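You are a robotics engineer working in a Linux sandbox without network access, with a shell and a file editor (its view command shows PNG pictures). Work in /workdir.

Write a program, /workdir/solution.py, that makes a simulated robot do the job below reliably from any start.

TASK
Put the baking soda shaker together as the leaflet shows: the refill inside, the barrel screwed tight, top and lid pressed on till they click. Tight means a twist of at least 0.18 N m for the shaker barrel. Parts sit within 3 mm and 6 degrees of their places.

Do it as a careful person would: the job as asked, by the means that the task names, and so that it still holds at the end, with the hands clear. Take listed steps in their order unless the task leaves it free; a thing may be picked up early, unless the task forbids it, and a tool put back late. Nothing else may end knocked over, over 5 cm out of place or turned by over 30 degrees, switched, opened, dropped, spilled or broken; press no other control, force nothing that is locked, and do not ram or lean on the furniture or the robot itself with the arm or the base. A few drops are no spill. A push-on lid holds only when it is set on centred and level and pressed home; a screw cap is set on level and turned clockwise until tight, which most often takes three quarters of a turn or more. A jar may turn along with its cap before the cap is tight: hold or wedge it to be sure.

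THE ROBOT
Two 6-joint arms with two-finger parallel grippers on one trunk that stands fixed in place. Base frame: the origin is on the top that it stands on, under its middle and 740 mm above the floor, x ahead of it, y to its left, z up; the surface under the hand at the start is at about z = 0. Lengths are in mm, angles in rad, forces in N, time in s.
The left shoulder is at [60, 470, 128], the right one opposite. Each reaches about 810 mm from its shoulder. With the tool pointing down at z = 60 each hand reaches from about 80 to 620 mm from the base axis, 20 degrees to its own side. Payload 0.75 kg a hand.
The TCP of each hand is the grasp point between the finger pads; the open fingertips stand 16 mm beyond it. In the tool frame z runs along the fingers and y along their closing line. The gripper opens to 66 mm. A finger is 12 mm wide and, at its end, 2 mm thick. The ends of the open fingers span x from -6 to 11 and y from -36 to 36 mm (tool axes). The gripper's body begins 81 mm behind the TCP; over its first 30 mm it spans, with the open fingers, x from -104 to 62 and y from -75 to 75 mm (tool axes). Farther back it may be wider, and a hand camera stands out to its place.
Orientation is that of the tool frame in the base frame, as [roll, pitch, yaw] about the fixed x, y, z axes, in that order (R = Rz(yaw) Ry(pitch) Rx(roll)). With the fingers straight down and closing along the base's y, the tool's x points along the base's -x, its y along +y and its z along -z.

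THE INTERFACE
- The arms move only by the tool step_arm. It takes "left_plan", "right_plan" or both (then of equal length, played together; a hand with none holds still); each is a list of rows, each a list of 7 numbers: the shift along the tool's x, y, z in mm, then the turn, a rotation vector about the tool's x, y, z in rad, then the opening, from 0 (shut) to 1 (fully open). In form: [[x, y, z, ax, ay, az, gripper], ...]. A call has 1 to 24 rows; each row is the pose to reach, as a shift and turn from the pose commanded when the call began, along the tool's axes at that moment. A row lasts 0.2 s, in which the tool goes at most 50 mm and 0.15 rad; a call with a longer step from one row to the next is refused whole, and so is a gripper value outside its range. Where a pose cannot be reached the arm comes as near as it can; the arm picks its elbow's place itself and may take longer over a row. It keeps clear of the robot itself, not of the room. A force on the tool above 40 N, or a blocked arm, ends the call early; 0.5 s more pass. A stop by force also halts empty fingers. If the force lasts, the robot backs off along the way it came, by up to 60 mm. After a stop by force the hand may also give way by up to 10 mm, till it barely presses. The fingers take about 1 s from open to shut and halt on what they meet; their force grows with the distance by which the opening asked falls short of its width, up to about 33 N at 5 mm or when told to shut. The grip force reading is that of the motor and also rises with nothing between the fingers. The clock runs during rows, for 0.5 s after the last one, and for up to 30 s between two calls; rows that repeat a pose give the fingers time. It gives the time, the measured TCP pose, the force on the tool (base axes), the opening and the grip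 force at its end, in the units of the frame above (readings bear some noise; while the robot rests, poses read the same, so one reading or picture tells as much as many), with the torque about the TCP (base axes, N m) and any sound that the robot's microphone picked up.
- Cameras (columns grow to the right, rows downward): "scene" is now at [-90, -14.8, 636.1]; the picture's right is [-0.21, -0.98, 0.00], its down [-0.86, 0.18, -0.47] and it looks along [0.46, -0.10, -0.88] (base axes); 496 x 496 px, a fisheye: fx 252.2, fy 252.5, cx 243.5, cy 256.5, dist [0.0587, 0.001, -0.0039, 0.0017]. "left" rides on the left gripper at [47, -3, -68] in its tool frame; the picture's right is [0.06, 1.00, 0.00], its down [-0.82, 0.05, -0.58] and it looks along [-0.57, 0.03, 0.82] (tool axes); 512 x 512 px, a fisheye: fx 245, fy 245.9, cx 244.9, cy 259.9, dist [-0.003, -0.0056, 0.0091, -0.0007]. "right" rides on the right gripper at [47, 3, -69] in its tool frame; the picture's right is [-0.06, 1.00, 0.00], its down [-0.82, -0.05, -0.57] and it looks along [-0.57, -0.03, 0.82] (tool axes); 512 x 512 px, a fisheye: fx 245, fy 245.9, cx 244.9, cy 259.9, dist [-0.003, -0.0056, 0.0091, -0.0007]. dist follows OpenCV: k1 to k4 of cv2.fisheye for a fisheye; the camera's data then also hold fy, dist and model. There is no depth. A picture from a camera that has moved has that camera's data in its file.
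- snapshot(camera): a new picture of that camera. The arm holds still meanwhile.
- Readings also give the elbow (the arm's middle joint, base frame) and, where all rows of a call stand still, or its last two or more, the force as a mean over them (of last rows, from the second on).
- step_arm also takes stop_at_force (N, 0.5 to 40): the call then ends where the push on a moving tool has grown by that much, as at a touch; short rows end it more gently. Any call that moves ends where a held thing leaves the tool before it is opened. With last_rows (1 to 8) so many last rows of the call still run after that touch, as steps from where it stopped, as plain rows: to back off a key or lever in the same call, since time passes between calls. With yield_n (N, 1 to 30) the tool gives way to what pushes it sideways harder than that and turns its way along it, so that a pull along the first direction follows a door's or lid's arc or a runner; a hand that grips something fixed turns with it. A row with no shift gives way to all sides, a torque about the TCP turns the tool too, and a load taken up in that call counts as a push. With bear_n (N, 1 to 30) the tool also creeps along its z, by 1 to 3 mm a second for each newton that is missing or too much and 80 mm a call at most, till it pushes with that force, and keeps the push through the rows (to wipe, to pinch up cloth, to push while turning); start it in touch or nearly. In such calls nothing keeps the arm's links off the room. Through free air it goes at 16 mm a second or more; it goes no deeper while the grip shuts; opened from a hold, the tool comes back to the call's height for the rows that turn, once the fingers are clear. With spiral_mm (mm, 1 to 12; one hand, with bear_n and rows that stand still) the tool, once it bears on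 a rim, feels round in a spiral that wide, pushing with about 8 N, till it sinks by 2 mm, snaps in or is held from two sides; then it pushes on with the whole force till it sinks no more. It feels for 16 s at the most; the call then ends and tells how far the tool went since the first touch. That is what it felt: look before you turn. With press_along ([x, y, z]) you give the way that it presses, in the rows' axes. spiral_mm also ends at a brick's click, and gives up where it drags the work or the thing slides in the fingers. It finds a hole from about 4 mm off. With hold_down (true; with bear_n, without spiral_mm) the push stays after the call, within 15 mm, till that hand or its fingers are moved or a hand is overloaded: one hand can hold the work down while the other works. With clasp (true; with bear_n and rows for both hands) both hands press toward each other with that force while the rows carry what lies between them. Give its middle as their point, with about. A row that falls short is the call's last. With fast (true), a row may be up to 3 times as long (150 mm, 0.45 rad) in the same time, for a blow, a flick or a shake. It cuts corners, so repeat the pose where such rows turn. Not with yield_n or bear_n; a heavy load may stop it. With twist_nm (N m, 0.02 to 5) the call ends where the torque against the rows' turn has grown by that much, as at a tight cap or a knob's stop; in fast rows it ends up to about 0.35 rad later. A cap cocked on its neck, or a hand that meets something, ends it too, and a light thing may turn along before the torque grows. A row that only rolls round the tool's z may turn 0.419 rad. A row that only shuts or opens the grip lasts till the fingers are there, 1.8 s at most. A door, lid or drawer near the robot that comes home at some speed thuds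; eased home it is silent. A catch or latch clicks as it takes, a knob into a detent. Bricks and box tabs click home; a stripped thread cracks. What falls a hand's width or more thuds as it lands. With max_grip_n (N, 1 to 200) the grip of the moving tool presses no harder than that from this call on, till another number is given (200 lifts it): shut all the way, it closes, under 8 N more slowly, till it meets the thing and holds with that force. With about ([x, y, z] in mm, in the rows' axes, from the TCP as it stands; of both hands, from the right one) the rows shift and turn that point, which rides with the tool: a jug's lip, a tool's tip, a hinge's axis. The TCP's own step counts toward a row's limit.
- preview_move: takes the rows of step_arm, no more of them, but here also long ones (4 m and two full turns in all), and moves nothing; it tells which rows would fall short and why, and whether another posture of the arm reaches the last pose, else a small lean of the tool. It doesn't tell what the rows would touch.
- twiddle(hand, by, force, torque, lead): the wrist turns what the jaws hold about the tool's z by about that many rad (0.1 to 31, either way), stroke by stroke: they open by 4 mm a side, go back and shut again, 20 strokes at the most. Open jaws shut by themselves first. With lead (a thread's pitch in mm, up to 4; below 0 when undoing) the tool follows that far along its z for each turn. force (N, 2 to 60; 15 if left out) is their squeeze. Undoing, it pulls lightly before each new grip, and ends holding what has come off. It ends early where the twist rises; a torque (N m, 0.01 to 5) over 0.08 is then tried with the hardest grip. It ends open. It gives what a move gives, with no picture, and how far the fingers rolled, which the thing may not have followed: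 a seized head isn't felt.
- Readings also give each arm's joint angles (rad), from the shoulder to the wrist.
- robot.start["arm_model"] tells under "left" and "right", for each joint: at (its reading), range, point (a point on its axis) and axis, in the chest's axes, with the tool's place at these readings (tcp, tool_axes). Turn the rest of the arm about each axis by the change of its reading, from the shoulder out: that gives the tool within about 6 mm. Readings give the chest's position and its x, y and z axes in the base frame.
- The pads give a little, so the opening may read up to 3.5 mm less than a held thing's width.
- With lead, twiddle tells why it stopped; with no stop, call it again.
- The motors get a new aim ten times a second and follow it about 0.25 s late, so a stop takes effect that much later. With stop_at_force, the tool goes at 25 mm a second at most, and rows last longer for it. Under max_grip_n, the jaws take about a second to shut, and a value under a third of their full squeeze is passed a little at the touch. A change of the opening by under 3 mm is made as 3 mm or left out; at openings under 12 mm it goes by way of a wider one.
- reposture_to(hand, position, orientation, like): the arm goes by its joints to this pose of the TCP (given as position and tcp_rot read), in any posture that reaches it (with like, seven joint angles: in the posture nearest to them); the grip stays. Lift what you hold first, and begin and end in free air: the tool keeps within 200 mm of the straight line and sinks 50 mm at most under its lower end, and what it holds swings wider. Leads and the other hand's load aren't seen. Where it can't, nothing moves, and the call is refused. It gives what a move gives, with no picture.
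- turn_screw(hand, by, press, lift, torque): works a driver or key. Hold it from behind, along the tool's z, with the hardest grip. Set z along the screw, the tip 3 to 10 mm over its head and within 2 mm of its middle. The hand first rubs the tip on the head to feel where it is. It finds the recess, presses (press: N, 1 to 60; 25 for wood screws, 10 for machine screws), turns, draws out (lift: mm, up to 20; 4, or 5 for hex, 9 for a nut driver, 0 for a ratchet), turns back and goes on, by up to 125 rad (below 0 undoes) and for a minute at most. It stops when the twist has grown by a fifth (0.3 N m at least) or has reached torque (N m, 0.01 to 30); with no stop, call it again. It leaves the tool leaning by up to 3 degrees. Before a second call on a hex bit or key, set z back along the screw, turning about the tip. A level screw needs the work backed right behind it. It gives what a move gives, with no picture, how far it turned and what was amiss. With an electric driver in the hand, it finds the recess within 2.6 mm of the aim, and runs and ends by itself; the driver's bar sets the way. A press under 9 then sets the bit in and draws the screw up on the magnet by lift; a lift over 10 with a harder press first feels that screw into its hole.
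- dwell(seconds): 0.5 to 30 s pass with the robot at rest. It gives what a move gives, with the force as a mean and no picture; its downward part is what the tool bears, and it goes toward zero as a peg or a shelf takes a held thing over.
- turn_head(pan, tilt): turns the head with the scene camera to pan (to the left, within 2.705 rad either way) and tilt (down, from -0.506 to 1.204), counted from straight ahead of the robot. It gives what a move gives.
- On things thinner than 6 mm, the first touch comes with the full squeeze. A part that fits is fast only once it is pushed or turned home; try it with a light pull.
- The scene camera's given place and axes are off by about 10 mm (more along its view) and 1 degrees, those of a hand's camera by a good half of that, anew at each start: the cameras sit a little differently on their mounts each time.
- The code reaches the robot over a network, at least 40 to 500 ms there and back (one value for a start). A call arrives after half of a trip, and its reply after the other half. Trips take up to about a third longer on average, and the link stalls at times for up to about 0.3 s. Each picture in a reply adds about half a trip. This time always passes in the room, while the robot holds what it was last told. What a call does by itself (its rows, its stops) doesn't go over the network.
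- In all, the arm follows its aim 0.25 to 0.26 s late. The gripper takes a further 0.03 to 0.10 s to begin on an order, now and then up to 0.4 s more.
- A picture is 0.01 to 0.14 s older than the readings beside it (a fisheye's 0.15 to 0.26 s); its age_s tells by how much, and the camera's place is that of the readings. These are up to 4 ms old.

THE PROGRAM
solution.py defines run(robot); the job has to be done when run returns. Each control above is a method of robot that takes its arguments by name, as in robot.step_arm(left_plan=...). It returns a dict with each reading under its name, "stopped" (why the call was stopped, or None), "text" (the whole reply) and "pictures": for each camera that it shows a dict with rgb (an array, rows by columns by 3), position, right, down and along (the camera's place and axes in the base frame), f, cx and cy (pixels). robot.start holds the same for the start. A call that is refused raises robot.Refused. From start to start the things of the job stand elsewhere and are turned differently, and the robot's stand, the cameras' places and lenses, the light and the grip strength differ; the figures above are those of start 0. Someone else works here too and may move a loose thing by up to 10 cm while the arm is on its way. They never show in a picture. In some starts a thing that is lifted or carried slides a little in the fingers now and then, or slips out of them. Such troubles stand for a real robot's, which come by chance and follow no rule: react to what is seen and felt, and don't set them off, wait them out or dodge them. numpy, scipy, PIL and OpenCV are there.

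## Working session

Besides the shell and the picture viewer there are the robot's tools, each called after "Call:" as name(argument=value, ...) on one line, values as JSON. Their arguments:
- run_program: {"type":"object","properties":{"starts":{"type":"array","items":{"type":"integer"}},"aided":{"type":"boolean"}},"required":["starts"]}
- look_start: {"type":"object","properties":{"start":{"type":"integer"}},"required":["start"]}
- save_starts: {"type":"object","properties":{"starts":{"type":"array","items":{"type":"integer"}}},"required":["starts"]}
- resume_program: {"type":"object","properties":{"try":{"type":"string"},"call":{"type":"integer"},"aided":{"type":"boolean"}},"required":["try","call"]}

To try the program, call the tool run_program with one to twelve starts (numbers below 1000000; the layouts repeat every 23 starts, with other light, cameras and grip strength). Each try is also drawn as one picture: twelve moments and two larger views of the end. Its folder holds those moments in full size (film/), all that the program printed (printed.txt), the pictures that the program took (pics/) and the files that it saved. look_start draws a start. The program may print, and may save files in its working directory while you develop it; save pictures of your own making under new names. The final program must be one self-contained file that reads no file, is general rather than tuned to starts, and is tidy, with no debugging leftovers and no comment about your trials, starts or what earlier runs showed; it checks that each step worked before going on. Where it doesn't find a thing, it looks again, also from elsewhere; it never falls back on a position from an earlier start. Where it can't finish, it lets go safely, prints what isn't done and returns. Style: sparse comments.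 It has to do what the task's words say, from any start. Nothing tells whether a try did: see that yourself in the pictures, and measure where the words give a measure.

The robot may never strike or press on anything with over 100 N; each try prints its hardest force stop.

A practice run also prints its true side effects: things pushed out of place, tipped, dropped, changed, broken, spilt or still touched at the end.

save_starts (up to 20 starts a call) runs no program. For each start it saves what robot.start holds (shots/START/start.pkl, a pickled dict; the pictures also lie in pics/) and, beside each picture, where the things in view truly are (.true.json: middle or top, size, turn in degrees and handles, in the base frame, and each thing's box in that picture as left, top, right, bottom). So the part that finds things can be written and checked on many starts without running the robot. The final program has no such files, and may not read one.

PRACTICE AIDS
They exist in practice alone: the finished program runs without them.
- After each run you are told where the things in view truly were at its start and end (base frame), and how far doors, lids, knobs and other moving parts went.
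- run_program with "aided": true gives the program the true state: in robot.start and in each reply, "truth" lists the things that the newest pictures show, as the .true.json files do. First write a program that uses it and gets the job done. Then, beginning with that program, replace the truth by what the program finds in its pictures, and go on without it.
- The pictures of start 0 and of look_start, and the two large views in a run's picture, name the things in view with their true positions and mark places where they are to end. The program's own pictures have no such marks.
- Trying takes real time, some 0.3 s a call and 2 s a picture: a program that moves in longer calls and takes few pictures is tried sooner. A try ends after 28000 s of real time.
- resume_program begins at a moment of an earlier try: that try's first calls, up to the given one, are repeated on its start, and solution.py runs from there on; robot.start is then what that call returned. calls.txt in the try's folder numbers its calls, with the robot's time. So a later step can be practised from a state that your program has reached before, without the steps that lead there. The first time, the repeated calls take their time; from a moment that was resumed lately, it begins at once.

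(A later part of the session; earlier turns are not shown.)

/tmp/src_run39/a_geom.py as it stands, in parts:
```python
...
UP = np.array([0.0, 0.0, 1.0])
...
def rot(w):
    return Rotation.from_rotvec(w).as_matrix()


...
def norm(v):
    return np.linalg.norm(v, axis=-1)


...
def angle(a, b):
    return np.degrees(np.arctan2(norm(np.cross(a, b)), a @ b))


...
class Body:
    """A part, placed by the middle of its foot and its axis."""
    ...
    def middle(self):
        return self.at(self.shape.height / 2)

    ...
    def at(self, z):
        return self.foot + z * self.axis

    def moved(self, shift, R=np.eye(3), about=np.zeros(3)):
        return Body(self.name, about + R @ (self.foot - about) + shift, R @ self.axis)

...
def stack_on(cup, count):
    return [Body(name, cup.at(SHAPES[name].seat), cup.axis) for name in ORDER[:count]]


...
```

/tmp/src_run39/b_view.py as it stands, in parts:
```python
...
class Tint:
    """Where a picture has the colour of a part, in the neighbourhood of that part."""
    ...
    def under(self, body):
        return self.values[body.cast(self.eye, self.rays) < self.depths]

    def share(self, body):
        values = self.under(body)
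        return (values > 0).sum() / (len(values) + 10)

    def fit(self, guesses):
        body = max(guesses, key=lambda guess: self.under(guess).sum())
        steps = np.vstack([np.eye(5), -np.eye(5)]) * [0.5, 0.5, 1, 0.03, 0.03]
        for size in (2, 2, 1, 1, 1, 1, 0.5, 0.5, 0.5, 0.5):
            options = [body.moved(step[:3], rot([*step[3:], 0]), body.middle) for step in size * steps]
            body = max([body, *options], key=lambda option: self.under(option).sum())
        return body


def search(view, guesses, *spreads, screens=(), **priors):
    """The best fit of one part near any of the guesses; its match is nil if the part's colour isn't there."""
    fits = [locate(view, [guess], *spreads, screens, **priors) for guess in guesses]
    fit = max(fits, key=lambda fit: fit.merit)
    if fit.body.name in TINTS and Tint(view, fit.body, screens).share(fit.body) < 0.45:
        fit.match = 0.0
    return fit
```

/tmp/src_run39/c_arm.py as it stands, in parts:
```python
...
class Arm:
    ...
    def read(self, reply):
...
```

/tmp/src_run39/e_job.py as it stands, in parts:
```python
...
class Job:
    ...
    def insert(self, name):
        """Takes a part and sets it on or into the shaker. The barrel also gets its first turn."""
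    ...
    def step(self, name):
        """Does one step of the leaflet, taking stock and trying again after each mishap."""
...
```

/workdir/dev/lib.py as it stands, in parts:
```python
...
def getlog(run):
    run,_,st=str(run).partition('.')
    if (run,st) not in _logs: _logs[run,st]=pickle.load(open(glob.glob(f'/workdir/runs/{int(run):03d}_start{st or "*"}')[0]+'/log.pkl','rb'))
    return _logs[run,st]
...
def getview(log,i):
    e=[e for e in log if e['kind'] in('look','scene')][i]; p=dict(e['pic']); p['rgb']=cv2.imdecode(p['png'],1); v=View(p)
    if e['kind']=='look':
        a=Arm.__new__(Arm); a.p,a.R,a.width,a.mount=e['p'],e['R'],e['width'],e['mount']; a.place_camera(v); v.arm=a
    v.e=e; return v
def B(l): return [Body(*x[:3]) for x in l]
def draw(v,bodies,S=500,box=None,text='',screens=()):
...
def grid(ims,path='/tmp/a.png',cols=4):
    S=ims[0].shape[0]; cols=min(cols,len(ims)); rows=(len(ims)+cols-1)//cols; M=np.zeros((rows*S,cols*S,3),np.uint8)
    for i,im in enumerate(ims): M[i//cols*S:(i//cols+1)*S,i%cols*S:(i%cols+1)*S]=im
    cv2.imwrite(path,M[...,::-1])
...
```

```bash
cd /workdir; for r in 039_start73 038_start47 039_start79; do echo "== $r"; awk '/CHECK seal/{f=1} /CHECK barrel/{f=0} f' runs/$r/say.txt | grep -v "  stack\|travel\|  find\|survey" | cut -c1-150; done
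```

```text
== 039_start73
[107 160s v34] CHECK seal
[107 160s v34] grip plan seal left room 73.7 lean 0.0 q [ 0.3 -0.1  2.4  0.   0.8 -0. ]
[117 172s v38]   miss [0.6 0.4 0.2]
[119 175s v38] gripped seal 46.6 0.1
[121 177s v39]   held seal 0.63 foot [ 2.5 -0.1 21.1] axis [ 0.1 -0. ] w 46.6
[121 177s v39] CHECK holding seal
[125 184s v40]   held seal 0.62 foot [ 2.5 -0.1 21.2] axis [ 0.1 -0. ] w 46.6
[128 187s v41]   held seal 0.59 foot [ 2.5 -0.1 21.2] axis [ 0.1 -0. ] w 46.6
[128 187s v41]   gate refill goal 4 gap 4.09 off [0.2 0.1 0. ] F [ 2.3 -5.5  2.2] R(0,0,85.0 t1)
[130 190s v42]   held seal 0.68 foot [ 2.5 -0.1 20.9] axis [ 0.1 -0. ] w 46.6
[130 190s v42]   gate refill goal -4.5 gap -5.72 off [-0.2  0.8 -0. ] F [ 2.4 -7.5  2.5] R(0,0,76.0 t1)
[132 192s v43]   held seal 0.62 foot [ 2.5 -0.2 21.1] axis [ 0.1 -0. ] w 46.6
[132 192s v43]   gate cup goal 4 gap 2.82 off [-0.8 -0.3  0. ] F [-0.4 -0.4  3.4] R(1,0,60.0 t1)
[134 194s v44]   held seal 0.75 foot [ 2.5 -0.2 21.1] axis [ 0.1 -0.1] w 46.6
[134 194s v44]   gate cup goal -4.5 gap -2.36 off [ 0.6 -0.7  0. ] F [ 1.6 -7.8  4.7] R(0,-1,55.0 t3)
[135 195s v44]   sink 54.01 floor 54.43 F [  3.  -10.    6.3] R(0,-1,54.0 t3)
[141 202s v45]   tips 65.11 [0.5 0.3 0. ] R(0,-1,54.0 t3)
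[143 205s v45]   press 10 level 52.93 tilt [-0.2 -0.1] F [ 0.4 -3.2  6.3]   R(0,-2,53.0 t3) T(206,8,38 t0 y94)
[144 207s v45]   press 14 level 50.37 tilt [-0.1  0.3] F [-0.3 -0.9  7.2]   R(0,-1,51.0 t3) T(206,8,38 t0 y94)
[145 209s v45]   press 18 level 46.36 tilt [-0.1  0.3] F [ 0.2 -0.1 10.3]   R(0,-1,49.0 t8) T(206,8,38 t0 y94)
[146 211s v45]   press 22 level 41.2 tilt [-0.2  0.7] F [-0.2  2.3 11.3]   R(0,-1,47.0 t14) T(206,8,38 t0 y94)
[147 212s v45]   press 26 level 40.65 tilt [-0.1  0.3] F [-0.4 -1.  22.7]   R(0,0,47.0 t15) T(206,7,38 t1 y94)
[153 223s v46] INSPECT seal 0.66 level 48.08 ang 11.46 off 1.06 R(0,-1,47.0 t14) T(206,8,38 t0 y94)
[159 233s v47]   tips 64.85 [ 0.2 -0.2  0. ] R(0,-1,47.0 t14)
[161 237s v47]   press 10 level 55.28 tilt [ 0.2 -0. ] F [0.6 2.9 4.6]   R(0,0,47.0 t14) T(206,7,38 t0 y94)
[162 238s v47]   press 14 level 50.74 tilt [-0.   0.5] F [-2.6  5.   5.3]   R(0,0,45.0 t9) T(206,8,38 t0 y94)
[163 240s v47]   press 18 level 44.48 tilt [-0.1  0.8] F [-2.4  6.6  6.6]   R(0,0,43.0 t4) T(206,8,38 t0 y94)
[164 242s v47]   press 22 level 41.44 tilt [0.  0.5] F [-1.3  3.6 16.8]   R(1,-1,40.0 t0) T(206,8,38 t0 y94)
[165 244s v47]   press 26 level 41.31 tilt [0.1 0.3] F [ 0.9 -3.  25.8]   R(1,0,40.0 t0) T(206,7,38 t0 y94)
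[166 246s v47]   press 29 level 41.29 tilt [-0.   0.3] F [-1.3  0.2 26.3]   R(1,0,40.0 t0) T(206,7,38 t0 y94)
[167 247s v47]   press 32 level 41.29 tilt [-0.   0.3] F [-0.8  2.  28. ]   R(1,0,40.0 t0) T(206,7,38 t0 y94)
[173 256s v48] INSPECT seal 0.67 level 40.0 ang 1.22 off 0.32 R(1,0,40.0 t0) T(206,7,38 t0 y94)
== 038_start47
[143 191s v43] CHECK seal
[143 191s v43] grip plan seal left room 73.0 lean 0.0 q [ 0.9  0.4  1.8 -0.   1.  -0. ]
[156 207s v47]   miss [-0.   0.2  0.1]
[158 214s v47] gripped seal 45.1 0.2
[160 216s v48]   held seal 0.6 foot [ 2.1  0.1 20.2] axis [-0.2 -0. ] w 45.1
[160 216s v48] CHECK holding seal
[164 224s v49]   held seal 0.59 foot [ 2.2  0.1 20.1] axis [-0.2  0. ] w 45.1
[167 226s v50]   held seal 0.57 foot [ 2.1  0.1 20.4] axis [-0.2 -0. ] w 45.8
[167 226s v50]   gate refill goal 4 gap 2.31 off [1.9 1.2 0. ] F [  3.4 -10.3   2. ] R(-2,-1,81.0 t3)
[169 228s v51]   held seal 0.53 foot [ 3.8  0.3 21.5] axis [-0.2 -0. ] w 46.2
[169 228s v51]   gate refill goal -4.5 gap -9.62 off [-0.3  1.4 -0. ] F [ 3.6 -9.6  1.7] R(-1,0,73.0 t3)
[171 230s v52]   held seal 0.61 foot [ 3.9  0.3 21.2] axis [-0.2 -0. ] w 46.2
[171 230s v52]   gate cup goal 4 gap 7.27 off [ 0.2 -0.8 -0. ] F [-3.4  8.3 -0.1] R(1,-1,64.0 t3)
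[173 232s v53]   held seal 0.63 foot [ 3.9  0.3 21. ] axis [-0.2 -0. ] w 46.2
[173 232s v53]   gate cup goal -4.5 gap -2.44 off [0.4 0.3 0. ] F [  3.6 -10.    7.5] R(0,0,54.0 t2)
[174 234s v53]   sink 55.75 floor 54.53 F [-4.6 12.3  0.1] R(0,1,54.0 t2)
[180 240s v54]   tips 68.18 [-1.   0.8  0. ] R(0,0,54.0 t2)
[182 241s v55]   tips 67.28 [-0.6  0.3  0. ] R(0,0,54.0 t2)
[184 245s v55]   press 10 level 54.62 tilt [-0.  0.] F [-3.3  6.8  5.7]   R(0,1,53.0 t0) T(234,4,38 t0 y53)
[185 246s v55]   press 14 level 54.52 tilt [-0.1  0.1] F [-3.1  8.4 10. ]   R(0,1,53.0 t1) T(234,4,38 t0 y53)
[186 248s v55]   press 18 level 52.8 tilt [-0.1  0.4] F [-2.7  6.1 11.3]   R(0,1,51.0 t1) T(234,4,38 t0 y53)
[187 250s v55]   press 22 level 52.4 tilt [-0.1  0.3] F [ 1.1 -2.1 20.3]   R(0,1,50.0 t1) T(234,4,38 t0 y53)
[188 251s v55]   press 26 level 52.21 tilt [-0.   0.1] F [-1.   2.2 21.1]   R(0,1,50.0 t1) T(234,4,38 t0 y53)
[189 253s v55]   press 29 level 52.31 tilt [-0.1  0.2] F [-3.   3.5 23.3]   R(0,1,50.0 t1) T(234,4,38 t0 y53)
[195 263s v56] INSPECT seal 0.67 level 48.01 ang 3.44 off 0.24 R(0,1,50.0 t1) T(234,4,38 t0 y53)
[201 270s v57]   tips 60.73 [-2.1 -0.7  0. ] R(0,1,50.0 t1)
[203 271s v58]   tips 61.91 [-1.1  0.4 -0. ] R(0,1,50.0 t1)
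[205 273s v59]   tips 59.99 [0.3 0.6 0. ] R(0,1,50.0 t1)
[207 276s v59]   press 10 level 50.77 tilt [-0.  -0.1] F [-0.1  4.   3.9]   R(0,1,50.0 t0) T(234,4,38 t0 y53)
[208 278s v59]   press 14 level 50.47 tilt [-0.1  0. ] F [-3.4  7.2  8.4]   R(0,1,50.0 t0) T(234,4,38 t0 y53)
[209 280s v59]   press 18 level 48.27 tilt [-0.2  0.4] F [-2.3  6.7 11.1]   R(0,1,48.0 t0) T(234,4,38 t0 y53)
[210 281s v59]   press 22 level 44.96 tilt [-0.2  0.4] F [ 3.1 -5.4 15.1]   R(0,0,44.0 t0) T(234,4,38 t0 y53)
[211 283s v59]   press 26 level 40.76 tilt [-0.2  0.5] F [ 1.3 -0.4 19. ]   R(0,1,40.0 t0) T(234,4,38 t0 y53)
[217 290s v60] INSPECT seal 0.67 level 40.03 ang 5.76 off 1.8 R(0,1,40.0 t0) T(234,4,38 t0 y53)
== 039_start79
[109 193s v31] CHECK seal
[109 193s v31] grip plan seal left room 22.37 lean 0.0 q [ 1.   0.4  1.7 -0.   1.1  0. ]
[127 218s v37]   miss [0.9 0.8 0.5]
[128 221s v37] gripped seal 47.5 0.0
[130 222s v38]   held seal 0.0 foot [ 3.6 -0.1 22.4] axis [0. 0.] w 49.0
[130 222s v38]   held seal 0.0 foot [ 8.5  0.9 37.2] axis [-3.3 -0.2] w 49.0
[130 222s v38] FAILED seal Dropped('the seal is no longer in the fingers')
[138 235s v39] grip plan seal left room 34.71 lean 0.0 q [ 1.   0.4  1.7 -0.   1.1  0.8]
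[150 252s v43]   miss [-0.4  0.2  0. ]
[152 256s v43] gripped seal 45.9 0.1
[154 257s v44]   held seal 0.65 foot [ 1.5  0.  21.8] axis [ 0.1 -0. ] w 45.9
[154 257s v44] CHECK holding seal
[158 264s v45]   held seal 0.63 foot [ 1.6 -0.1 21.4] axis [0.1 0. ] w 45.9
[161 268s v46]   held seal 0.59 foot [ 1.5 -0.  21.9] axis [ 0.1 -0. ] w 45.9
[161 268s v46]   gate refill goal 4 gap 4.33 off [ 0.7 -0.8 -0. ] F [ 2.5 -7.   2.9] R(0,-2,86.0 t1)
[163 271s v47]   held seal 0.69 foot [ 1.5 -0.  21.8] axis [ 0.1 -0. ] w 46.0
[163 271s v47]   gate refill goal -4.5 gap -5.67 off [-1.4 -0.1  0. ] F [ 3.6 -9.3  3.2] R(1,0,76.0 t2)
[165 273s v48]   held seal 0.64 foot [ 1.5 -0.  21.9] axis [ 0.1 -0. ] w 46.0
[165 273s v48]   gate cup goal 4 gap 3.11 off [-1.   0.4  0. ] F [ 3.4 -8.6  1.8] R(1,1,61.0 t1)
[167 276s v49]   held seal 0.0 foot [ 1.   0.  20.9] axis [ 0.1 -0. ] w 48.8
[167 276s v49]   held seal 0.66 foot [ 4.6  1.1 22.5] axis [-2.4 -0.2] w 48.8
[167 276s v49] FAILED seal Dropped('the seal is no longer in the fingers')
[179 299s v51] INSPECT seal 0.66 level 53.01 ang 3.1 off 0.45 R(-1,0,53.0 t4) T(266,-9,38 t0 y-41)
[185 307s v52]   tips 64.62 [ 0.1  0.5 -0. ] R(-1,0,53.0 t4)
[187 311s v52]   press 10 level 52.44 tilt [-0.3 -0.1] F [ 0.2 -1.4  7.6]   R(0,0,52.0 t1) T(266,-9,38 t0 y-41)
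[188 313s v52]   press 14 level 51.03 tilt [-0.2  0.2] F [ 1.3 -4.  10.5]   R(0,0,51.0 t0) T(266,-9,38 t0 y-41)
[189 315s v52]   press 18 level 46.31 tilt [-0.3  0.5] F [-1.3  2.8  9.3]   R(0,1,46.0 t2) T(266,-9,38 t0 y-41)
[190 317s v52]   press 22 level 40.31 tilt [-0.4  0.8] F [ 1.2 -3.2 15. ]   R(0,1,40.0 t0) T(266,-9,38 t0 y-41)
[196 326s v53] INSPECT seal 0.67 level 38.03 ang 7.09 off 0.62 R(0,1,40.0 t0) T(266,-9,38 t0 y-41)
```

```bash
cd /workdir; for d in runs/038_* runs/039_*; do echo "== $d"; awk '/CHECK seal/{f=1} /CHECK barrel/{f=0} f' $d/say.txt | grep  "gate cup\|  miss\|gripped\|sink" | cut -c1-110 | sed 's/^\[[^]]*\] *//' | tr '\n' '|' ; echo; done
```

```text
== runs/038_start47
miss [-0.   0.2  0.1]|gripped seal 45.1 0.2|gate cup goal 4 gap 7.27 off [ 0.2 -0.8 -0. ] F [-3.4  8.3 -0.1] R(1,-1,64.0 t3)|gate cup goal -4.5 gap -2.44 off [0.4 0.3 0. ] F [  3.6 -10.    7.5] R(0,0,54.0 t2)|sink 55.75 floor 54.53 F [-4.6 12.3  0.1] R(0,1,54.0 t2)|
== runs/038_start51
miss [ 0.3 -1.2  1.1]|gripped seal 46.9 0.1|gate cup goal 4 gap 5.03 off [-0.8 -0.2 -0. ] F [ 2.6 -8.   2. ] R(1,1,62.0 t1)|gate cup goal -4.5 gap -3.56 off [ 0.2 -0.  -0. ] F [-4.2 11.6  4.8] R(0,0,54.0 t1)|
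== runs/038_start58
miss [ 0.7 -0.9 -0.7]|gripped seal 44.0 0.0|miss [0.  0.7 0.5]|gripped seal 46.2 0.0|gate cup goal 4 gap 5.04 off [-0.4  1.1 -0. ] F [ 1.5 -2.4  4.5] R(0,1,61.0 t1)|gate cup goal -4.5 gap -2.31 off [0.4 0.3 0. ] F [-1.7  2.4  7.3] R(0,0,54.0 t1)|
== runs/038_start61
miss [ 0.9 -0.2 -0.7]|gripped seal 44.5 0.0|miss [ 0.9 -0.1 -0.5]|gripped seal 45.4 0.1|gate cup goal 4 gap 2.28 off [-0.7 -0.  -0. ] F [ 1.3 -2.1  4.7] R(0,0,60.0 t2)|gate cup goal -4.5 gap -3.09 off [ 1. -1.  0.] F [  3.2 -11.7   6.7] R(0,-1,55.0 t1)|
== runs/038_start63
miss [ 0.5 -0.5  0.7]|gripped seal 47.0 0.0|gate cup goal 4 gap 1.13 off [ 0.5  0.6 -0. ] F [-1.6  3.7  1.6] R(-1,1,58.0 t1)|gate cup goal -4.5 gap -4.03 off [-0.1  0.   0. ] F [ 2.9 -8.3  4.8] R(0,0,54.0 t2)|
== runs/038_start66
miss [-1.   0.1 -0.1]|gripped seal 44.5 0.0|miss [-0.  -0.1 -1. ]|gripped seal 44.7 0.1|gate cup goal 4 gap 3.14 off [-0.7 -0.3  0. ] F [-0.3  1.8  5. ] R(1,1,60.0 t0)|gate cup goal -4.5 gap -4.32 off [ 1.1 -0.8 -0. ] F [  5.6 -13.    6.8] R(0,-1,54.0 t2)|
== runs/038_start67
miss [ 0.5 -0.3  0.9]|gripped seal 46.5 0.0|gate cup goal 4 gap 4.09 off [-0.6  0.6  0. ] F [  4.5 -10.7   3.8] R(0,0,60.0 t1)|gate cup goal -4.5 gap -3.43 off [-0.7  0.9  0. ] F [  3.3 -12.6   5.8] R(0,1,55.0 t1)|
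== runs/038_start68
miss [-0.3 -0.6 -0.2]|gripped seal 44.9 0.0|gate cup goal 4 gap 3.79 off [ 0.2  1.  -0. ] F [ 2.9 -9.2  2. ] R(-1,1,60.0 t1)|gate cup goal -4.5 gap -0.91 off [ 0.6 -0.7  0. ] F [-4.3 13.9  5.1] R(0,-1,57.0 t1)|gate cup goal 3 gap 5.08 off [ 0.5 -0.7 -0. ] F [-2.2  7.9 -3.8] R(0,-1,63.0 t1)|gate cup goal -4.5 gap -2.35 off [ 0.7 -0.6  0. ] F [ 3.2 -9.3  7.6] R(0,-1,55.0 t3)|
== runs/039_start69
miss [ 0.3 -0.   0.6]|gripped seal 46.4 0.0|gate cup goal 4 gap 3.45 off [-1.4  0.6  0. ] F [ 1.1 -2.   3.1] R(1,2,60.0 t0)|gate cup goal -4.5 gap -6.71 off [ 0.4  1.2 -0. ] F [  3.6 -11.1   5.5] R(0,1,51.0 t14)|
== runs/039_start71
miss [-0.1 -0.4 -0.3]|gripped seal 46.8 0.2|gate cup goal 4 gap 4.23 off [-0.5  0.9 -0. ] F [ 2.4 -8.4  3. ] R(0,1,60.0 t1)|gate cup goal -4.5 gap -4.15 off [ 0.1  0.4 -0. ] F [-2.1  7.3  6.2] R(0,1,54.0 t3)|
== runs/039_start72
miss [ 1.2 -0.4  0.5]|gripped seal 49.0 0.0|miss [ 0.5 -0.4  0.6]|gripped seal 46.4 0.1|gate cup goal 4 gap 3.87 off [-0.8 -0.5  0. ] F [ 2.5 -7.2  3.4] R(1,0,62.0 t1)|gate cup goal -4.5 gap -3.52 off [ 0.8  1.1 -0. ] F [-0.5 -0.7  7. ] R(0,0,54.0 t2)|
== runs/039_start73
miss [0.6 0.4 0.2]|gripped seal 46.6 0.1|gate cup goal 4 gap 2.82 off [-0.8 -0.3  0. ] F [-0.4 -0.4  3.4] R(1,0,60.0 t1)|gate cup goal -4.5 gap -2.36 off [ 0.6 -0.7  0. ] F [ 1.6 -7.8  4.7] R(0,-1,55.0 t3)|sink 54.01 floor 54.43 F [  3.  -10.    6.3] R(0,-1,54.0 t3)|
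== runs/039_start75
miss [1.1 0.2 0.6]|gripped seal 46.4 0.0|gate cup goal 4 gap 4.28 off [-1.1 -0.6  0. ] F [ 1.3 -6.2  2.7] R(1,1,61.0 t1)|gate cup goal -4.5 gap -3.74 off [-0.3  0.3  0. ] F [ 1.3 -2.3  8.8] R(1,0,53.0 t3)|
== runs/039_start77
miss [0.5 0.6 0.1]|gripped seal 46.9 0.3|gate cup goal 4 gap 6.49 off [ 0.2  0.3 -0. ] F [ 2.8 -5.   2.6] R(0,1,64.0 t0)|gate cup goal -4.5 gap -5.0 off [-0.6  0.6  0. ] F [ 0.5 -0.3  6.9] R(0,1,53.0 t5)|
== runs/039_start79
miss [0.9 0.8 0.5]|gripped seal 47.5 0.0|miss [-0.4  0.2  0. ]|gripped seal 45.9 0.1|gate cup goal 4 gap 3.11 off [-1.   0.4  0. ] F [ 3.4 -8.6  1.8] R(1,1,61.0 t1)|
== runs/039_start80
miss [0.7 0.2 0.8]|gripped seal 46.9 0.0|gate cup goal 4 gap 3.97 off [ 0.4 -0.3  0. ] F [-1.  -1.4  3.1] R(-1,-1,61.0 t1)|gate cup goal -4.5 gap -4.12 off [ 0.6 -0.6  0. ] F [ 2.3 -8.   3.5] R(0,0,54.0 t2)|
== runs/039_start82
miss [-0.7 -0.6  0.4]|gripped seal 46.5 0.0|gate cup goal 4 gap 2.42 off [-0.5  0.8 -0. ] F [ 3.7 -8.3  2. ] R(0,1,60.0 t1)|gate cup goal -4.5 gap -3.64 off [ 0.5 -1.1  0. ] F [-6.6 13.8 -0.6] R(1,-1,54.0 t6)|
== runs/039_start83
miss [-0.5 -0.9  0.9]|gripped seal 47.5 0.0|
== runs/039_start85
miss [0.2 0.5 0.6]|gripped seal 46.1 0.0|gate cup goal 4 gap 4.81 off [-0.5  0.2 -0. ] F [-0.1 -0.9  3.6] R(1,1,61.0 t1)|gate cup goal -4.5 gap -3.45 off [-0.4 -0.5  0. ] F [ 0.8 -3.   7.8] R(1,0,54.0 t1)|
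== runs/039_start87
miss [-0.8  0.1 -0.2]|gripped seal 45.6 0.0|gate cup goal 4 gap 2.64 off [-1.3  1.1  0. ] F [  5.4 -11.5   2.6] R(1,2,60.0 t0)|gate cup goal -4.5 gap -7.93 off [ 0.9 -0.2  0. ] F [-6.4 14.3 -0.5] R(1,0,51.0 t15)|
```

```bash
cd /workdir; cat dev/lib.py; cat dev/show.py; cat dev/dry.py | head -150; cat dev/dryall.sh; nproc
```

```text
import glob,pickle,sys,json
for _f in sorted(glob.glob('/workdir/src/*.py')): exec(compile(open(_f).read(),_f,'exec'))
def TRACE(*a,**k): pass
def SAY(*a): print(*a)
np.set_printoptions(suppress=True,linewidth=200,precision=1)
NAMES={'shaker cup':'cup','baking soda refill':'refill','shaker seal':'seal','grip band':'band','lump sieve':'sieve','shaker barrel':'barrel','sprinkler top':'top','shaker lid':'lid','shaker board':'board','shaker leaflet':'leaflet'}
def getlog(run):
    run,_,st=str(run).partition('.')
    if (run,st) not in _logs: _logs[run,st]=pickle.load(open(glob.glob(f'/workdir/runs/{int(run):03d}_start{st or "*"}')[0]+'/log.pkl','rb'))
    return _logs[run,st]
_logs={}
def getview(log,i):
    e=[e for e in log if e['kind'] in('look','scene')][i]; p=dict(e['pic']); p['rgb']=cv2.imdecode(p['png'],1); v=View(p)
    if e['kind']=='look':
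        a=Arm.__new__(Arm); a.p,a.R,a.width,a.mount=e['p'],e['R'],e['width'],e['mount']; a.place_camera(v); v.arm=a
    v.e=e; return v
def B(l): return [Body(*x[:3]) for x in l]
def draw(v,bodies,S=500,box=None,text='',screens=()):
    pts=[v.pixel(visible_edges(v,b,[*bodies,*screens],60)[0]) for b in bodies]
    if box is None:
        P=np.concatenate(pts+[np.zeros((0,2))])
        if len(P)<2: box=(0,0,512)
        else: mid=(P.min(0)+P.max(0))/2; h=int((P.max(0)-P.min(0)).max()/2+14); box=(int(mid[0])-h,int(mid[1])-h,2*h)
    x0,y0,w=box; k=S/w; M=np.array([[k,0,(0.5-x0)*k-0.5],[0,k,(0.5-y0)*k-0.5]])
    im=cv2.warpAffine(v.rgb,M,(S,S),flags=cv2.INTER_CUBIC); im=(255*(im/255.)**0.75).astype(np.uint8)
    for p,col in zip(pts,[(255,0,255),(0,255,0),(0,80,255),(255,128,0),(0,255,255)]*4):
        for q in p@M[:,:2].T+M[:,2]: cv2.circle(im,(int(q[0]*16),int(q[1]*16)),15,col,-1,cv2.LINE_AA,4)
    cv2.putText(im,text,(4,16),0,0.5,(0,0,0),3); cv2.putText(im,text,(4,16),0,0.5,(255,255,0),1)
    return im
def grid(ims,path='/tmp/a.png',cols=4):
    S=ims[0].shape[0]; cols=min(cols,len(ims)); rows=(len(ims)+cols-1)//cols; M=np.zeros((rows*S,cols*S,3),np.uint8)
    for i,im in enumerate(ims): M[i//cols*S:(i//cols+1)*S,i%cols*S:(i%cols+1)*S]=im
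    cv2.imwrite(path,M[...,::-1])
def plot(series,title='',W=800,H=190):
    im=np.full((H,W,3),255,np.uint8); A=np.concatenate([np.asarray(s,float) for s in series]); lo,hi=A.min(),A.max(); hi+=1e-6; pad=0.08*(hi-lo); lo-=pad; hi+=pad
    st=10**np.floor(np.log10((hi-lo)/3)); st*=1 if (hi-lo)/st<9 else 2 if (hi-lo)/st<16 else 5
    Y=lambda y:(H*(hi-np.asarray(y,float))/(hi-lo))
    for g in np.arange(np.ceil(lo/st),hi/st)*st: cv2.line(im,(0,int(Y(g))),(W,int(Y(g))),(220,220,220)); cv2.putText(im,'%g'%round(g,4),(0,int(Y(g))),0,0.35,(0,0,0))
    for s,c in zip(series,[(0,0,0),(255,0,0),(0,0,255),(0,150,0)]):
        P=np.stack([np.linspace(25,W-5,len(s)),Y(s)],1).astype(np.int32); cv2.polylines(im,[P],False,c,1,cv2.LINE_AA)
        for p in P: cv2.circle(im,tuple(map(int,p)),2,c,-1)
    cv2.putText(im,title,(W-150,14),0,0.5,(0,0,0)); im[-1]=0; return im
# usage: show.py RUN idx idx ... [full] [raw]  -> /tmp/a.png with fits drawn
import sys; sys.path.insert(0,'/workdir/dev')
from lib import *
log=getlog(sys.argv[1]); ims=[]; idx=[]
for a in sys.argv[2:]:
    if a[0].isdigit(): idx+=list(range(int(a.split('-')[0]),int(a.split('-')[-1])+1))
S=400 if len(idx)>6 else 560
for i in idx:
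    v=getview(log,i); fits=[e for e in log if e['kind']=='fit' and e['index']==i]
    last={tuple(b[0] for b in e['bodies']):e for e in fits}
    bodies=[b for e in last.values() for b in B(e['bodies'])]
    ims.append(draw(v,[] if 'raw' in sys.argv else bodies,S,(0,0,512) if 'full' in sys.argv else None,f"v{i} "+' '.join('%.2f'%m for e in last.values() for m in e['matches'])))
grid(ims,cols=4 if len(idx)>6 else 3)
# kinematic dry run of the plan on all layouts: python3 dev/dry.py [layouts] [-v] [seed=N]
import sys,time; sys.path.insert(0,'/workdir/dev')
import lib
from lib import *
G=lib.__dict__
V='-v' in sys.argv
seed=[int(a[5:]) for a in sys.argv if a.startswith('seed=')]
out=[]
def say(*a):
    s=' '.join(str(round(float(x),1) if isinstance(x,(float,np.floating)) else x) for x in a); out.append(s)
    if V: print(s)
G['SAY']=say
for n in ('TRUE','REL','PEEK','CHECK'): G[n]=lambda *a:''
class R:
    class Refused(Exception): pass
def truth(k):
    T=json.load(open('/workdir/dev/layouts.json'))[str(k)]
    b=T['board']; board=Board(np.array(b['centre'][:2],float),np.radians((b['yaw']+45)%90-45)); parts={}
    for n in ORDER:
        t=T[n]; c=np.array(t['centre'],float)
        if t['tilt']>60: ax=np.array([-1.,0,0]); ax=rot(UP*np.radians(t['yaw']+90))@ax
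        else: ax=unit(UP+np.tan(np.radians(t['tilt']))*board.outward(c))
        parts[n]=Body(n,c-ax*SHAPES[n].height/2,ax)
    return board,parts
def setq(a,q): a.q=np.array(q); a.p,a.R,_=a.forward(a.q)
def follow(a,path,pushes=0,rest=0,**o):
    job=a.job; old=a.q; setq(a,path[-1]); a.heard='snap'
    job.rows+=len(path); job.calls+=1
    if job.held is not None and job.carried.foot[2]<BOARD_TOP-3 and job.carried.axis[2]>0.99 and a.p[2]<a.forward(old)[0][2]: setq(a,old)
    return True
def set_grip(a,w,f=200): a.width=(46.3 if w==49.3 or w==49 else w) if w>0 else 52.
Arm.follow=follow; Arm.set_grip=set_grip; Arm.jump=setq; Arm.look=lambda a:None; Arm.learn=lambda a:None
def tune(a,s,b): a.tuned=True; return True
Arm.tune=tune
G['foot_first']=lambda v,b:b
def find(j,g,*a): return j.parts.get(g[0].name,g[0]) if g[0].name not in ORDER[:j.count] else g[0]
Job.find=find
Job.see_held=lambda j,*a:None
Job.see_stack=lambda j,*a:{b.name:b.top for b in j.stack}
def survey(j,n):
    j.park()
    if j.held is not None: raise SystemExit('held')
Job.survey=survey
def turn(j,push): j.upright_posture(); q=j.arm.q.copy(); q[5]=-2.7*j.arm.sign; setq(j.arm,q); j.turns+=1; return j.turns>2
Job.turn=turn
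G['search']=lambda v,g,*a,**k:Fit([g[0]],1,1)
class Tint_:
    def __init__(s,*a): pass
    def fit(s,g): return g[0]
    def share(s,b): return 1
G['Tint']=Tint_
def dry(k,rng=None):
    r=R(); r.start=pickle.load(open(f'/workdir/shots/{k}/start.pkl','rb')); job=Job(r); job.rows=job.calls=job.turns=0
    job.board,job.parts=truth(k); out.clear()
    if rng is not None:
        for _ in range(100):
            n=ORDER[rng.integers(8)]; b=job.parts[n]; d=rot(UP*rng.uniform(0,7))[:,0]*rng.uniform(55,100); m=b.middle+d
            if b.axis[2]>0.5: b=job.board.stand(n,m); 
            else: b=b.moved(d)
            if all(norm((o.middle-m)[:2])>70 for o in job.parts.values() if o.name!=n) and (norm(m[:2]-np.array([[0,0],[60,470],[60,-470]]))>[85,140,140]).all() and m[0]>0 and (job.board.bears(b) if b.axis[2]>0.5 else job.board.inside(m)<-45): job.parts[n]=b; break
        out.append(f'MOVED {n} {np.round(m)}')
    for a in job.arms: a.job=job; setq(a,a.posture(a.home,downward(0.)))
    t=time.time()
    for a in job.arms: job.use(a); job.travel(np.array([290.0, 170.0 * a.sign, 270.0]), downward(0.0))
    try:
        for n in ORDER: job.set_cup() if n=='cup' else job.add(n)
        job.park(); res='ok'
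    except Failed as e: res=f'FAIL {n}: {e}'
    rooms=[(float(s.split('room')[1].split()[0]),s.split()[2] if s.startswith('grip plan') else 'travel') for s in out if 'room' in s]
    print(k,res,'site',job.cup.foot[:2].round() if job.cup else None,'picks',sum(s.startswith('grip plan') for s in out),'rows',job.rows,'tight',[x for x in rooms if x[0]<10],'leans',[(s.split()[2],s.split()[7]) for s in out if s.startswith('grip plan') and float(s.split()[7])>1],[s for s in out if s.startswith('MOVED')],'%.0fs'%(time.time()-t),flush=True)
    return job
if __name__=='__main__':
    for k in [int(a) for a in sys.argv[1:] if a.isdigit()] or range(23):
        for s in seed or [None]: dry(k,None if s is None else np.random.default_rng(s*100+k))
cd /workdir; (OMP_NUM_THREADS=1 python3 dev/dry.py $(seq 0 11) "$@" > /tmp/d1 2>&1 & OMP_NUM_THREADS=1 python3 dev/dry.py $(seq 12 22) "$@" > /tmp/d2 2>&1; wait; cat /tmp/d1 /tmp/d2 | cut -c1-250)
2
```

```bash
cd /workdir; cp -r src /tmp/src_before40; python3 - <<'E'
import re
p='src/b_view.py'; s=open(p).read()
old=s[s.index("    def fit(self, guesses):\n        body = max(guesses, key=lambda guess: self.under"):s.index("def search(view")]
new='''
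def fit_tints(tints, guesses):
    """The pose, from the best guess on, in which a part covers most of its colour in all the pictures."""
    def merit(body):
        return sum(tint.under(body).sum() for tint in tints)
    body = max(guesses, key=merit)
    steps = np.vstack([np.zeros(5), np.eye(5), -np.eye(5)]) * [0.5, 0.5, 1, 0.03, 0.03]
    for size in (2, 2, 1, 1, 1, 1, 0.5, 0.5, 0.5, 0.5):
        body = max((body.moved(step[:3], rot([*step[3:], 0]), body.middle) for step in size * steps), key=merit)
    return body


'''
s=s.replace(old,new); open(p,'w').write(s)
E
cat > dev/seal2.py <<'E'
import sys; sys.path.insert(0,'/workdir/dev')
from lib import *
def tint_of(log,i):
    v=getview(log,i); e=[e for e in log if e['kind']=='fit' and e['index']==i and e['bodies'][0][0]=='cup'][-1]
    cup=B(e['bodies'])[0]; cup=Body('cup',cup.foot,cup.axis); *below,seal=stack_on(cup,3)
    t=Tint(v,seal.moved(8*UP),below); t.eye=t.eye-cup.at(48); return t,v,cup,below
ims=[]
for run,pairs in (('39.87',[(50,51),(55,56),(61,62),(64,65),(68,69),(70,71)]),('39.73',[(46,47)]),('39.82',[(63,64)]),('38.47',[(56,57)])):
    log=getlog(run)
    for pr in pairs:
        T=[tint_of(log,i) for i in pr]
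        g=[Body('seal',UP*(r-8.0),UP) for r in np.arange(0,19,2)]
        leans=[rot(0.2*rot(UP*t)[:,0]) for t in np.arange(8)*np.pi/4]
        g=g+[x.moved(0,l,x.middle) for x in g for l in leans]
        out=[]
        for ts in ([T[0][0]],[T[1][0]],[T[0][0],T[1][0]]):
            b=fit_tints(ts,g); out.append(f'lev {b.foot[2]+48:.1f} ang {angle(b.axis,UP):.0f} dir {np.degrees(np.arctan2(b.axis[1],b.axis[0])):.0f} off {norm(b.middle[:2]):.1f} share {[round(float(t.share(b)),2) for t in ts]}')
        print(run,pr,'viewdirs',[round(float(np.degrees(np.arctan2(t[0].eye[1],t[0].eye[0])))) for t in T],' | '.join(out))
        if run=='39.87':
            for t,v,cup,below in T: ims.append(draw(v,[b.moved(cup.at(48))],400,screens=below,text=str(pr)))
grid(ims)
E
OMP_NUM_THREADS=1 python3 dev/seal2.py
```

```text
39.87 (50, 51) viewdirs [114, 90] lev 46.1 ang 12 dir -0 off 0.0 share [0.93] | lev 44.0 ang 8 dir -81 off 0.0 share [0.88] | lev 47.1 ang 11 dir -0 off 0.0 share [0.92, 0.9]
39.87 (55, 56) viewdirs [113, 112] lev 45.5 ang 2 dir 90 off 0.4 share [0.91] | lev 46.0 ang 4 dir -45 off 0.7 share [0.88] | lev 46.0 ang 1 dir -45 off 0.7 share [0.89, 0.89]
39.87 (61, 62) viewdirs [113, 86] lev 48.1 ang 10 dir 131 off 0.7 share [0.92] | lev 47.0 ang 5 dir -135 off 0.5 share [0.93] | lev 45.0 ang 7 dir -166 off 0.2 share [0.91, 0.93]
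39.87 (64, 65) viewdirs [112, 113] lev 44.0 ang 2 dir -63 off 0.0 share [0.93] | lev 46.0 ang 4 dir -90 off 0.6 share [0.89] | lev 46.0 ang 0 dir 90 off 0.6 share [0.92, 0.9]
39.87 (68, 69) viewdirs [115, 29] lev 54.1 ang 11 dir -54 off 0.2 share [0.86] | lev 47.1 ang 11 dir -106 off 1.0 share [0.89] | lev 52.1 ang 11 dir -61 off 1.0 share [0.88, 0.86]
39.87 (70, 71) viewdirs [116, 40] lev 48.1 ang 12 dir -42 off 0.4 share [0.93] | lev 46.1 ang 11 dir -85 off 0.6 share [0.92] | lev 48.1 ang 12 dir -48 off 0.7 share [0.92, 0.93]
39.73 (46, 47) viewdirs [110, 47] lev 47.6 ang 11 dir -54 off 1.0 share [0.91] | lev 47.1 ang 12 dir -82 off 0.2 share [0.9] | lev 47.6 ang 13 dir -61 off 0.2 share [0.92, 0.93]
39.82 (63, 64) viewdirs [116, -158] lev 39.1 ang 10 dir -80 off 0.8 share [0.95] | lev 40.0 ang 8 dir 0 off 0.7 share [0.94] | lev 39.5 ang 6 dir -34 off 0.6 share [0.95, 0.96]
38.47 (56, 57) viewdirs [112, 115] lev 48.0 ang 3 dir -90 off 0.2 share [0.92] | lev 43.6 ang 11 dir -86 off 0.4 share [0.93] | lev 45.1 ang 11 dir -90 off 0.5 share [0.91, 0.92]
```

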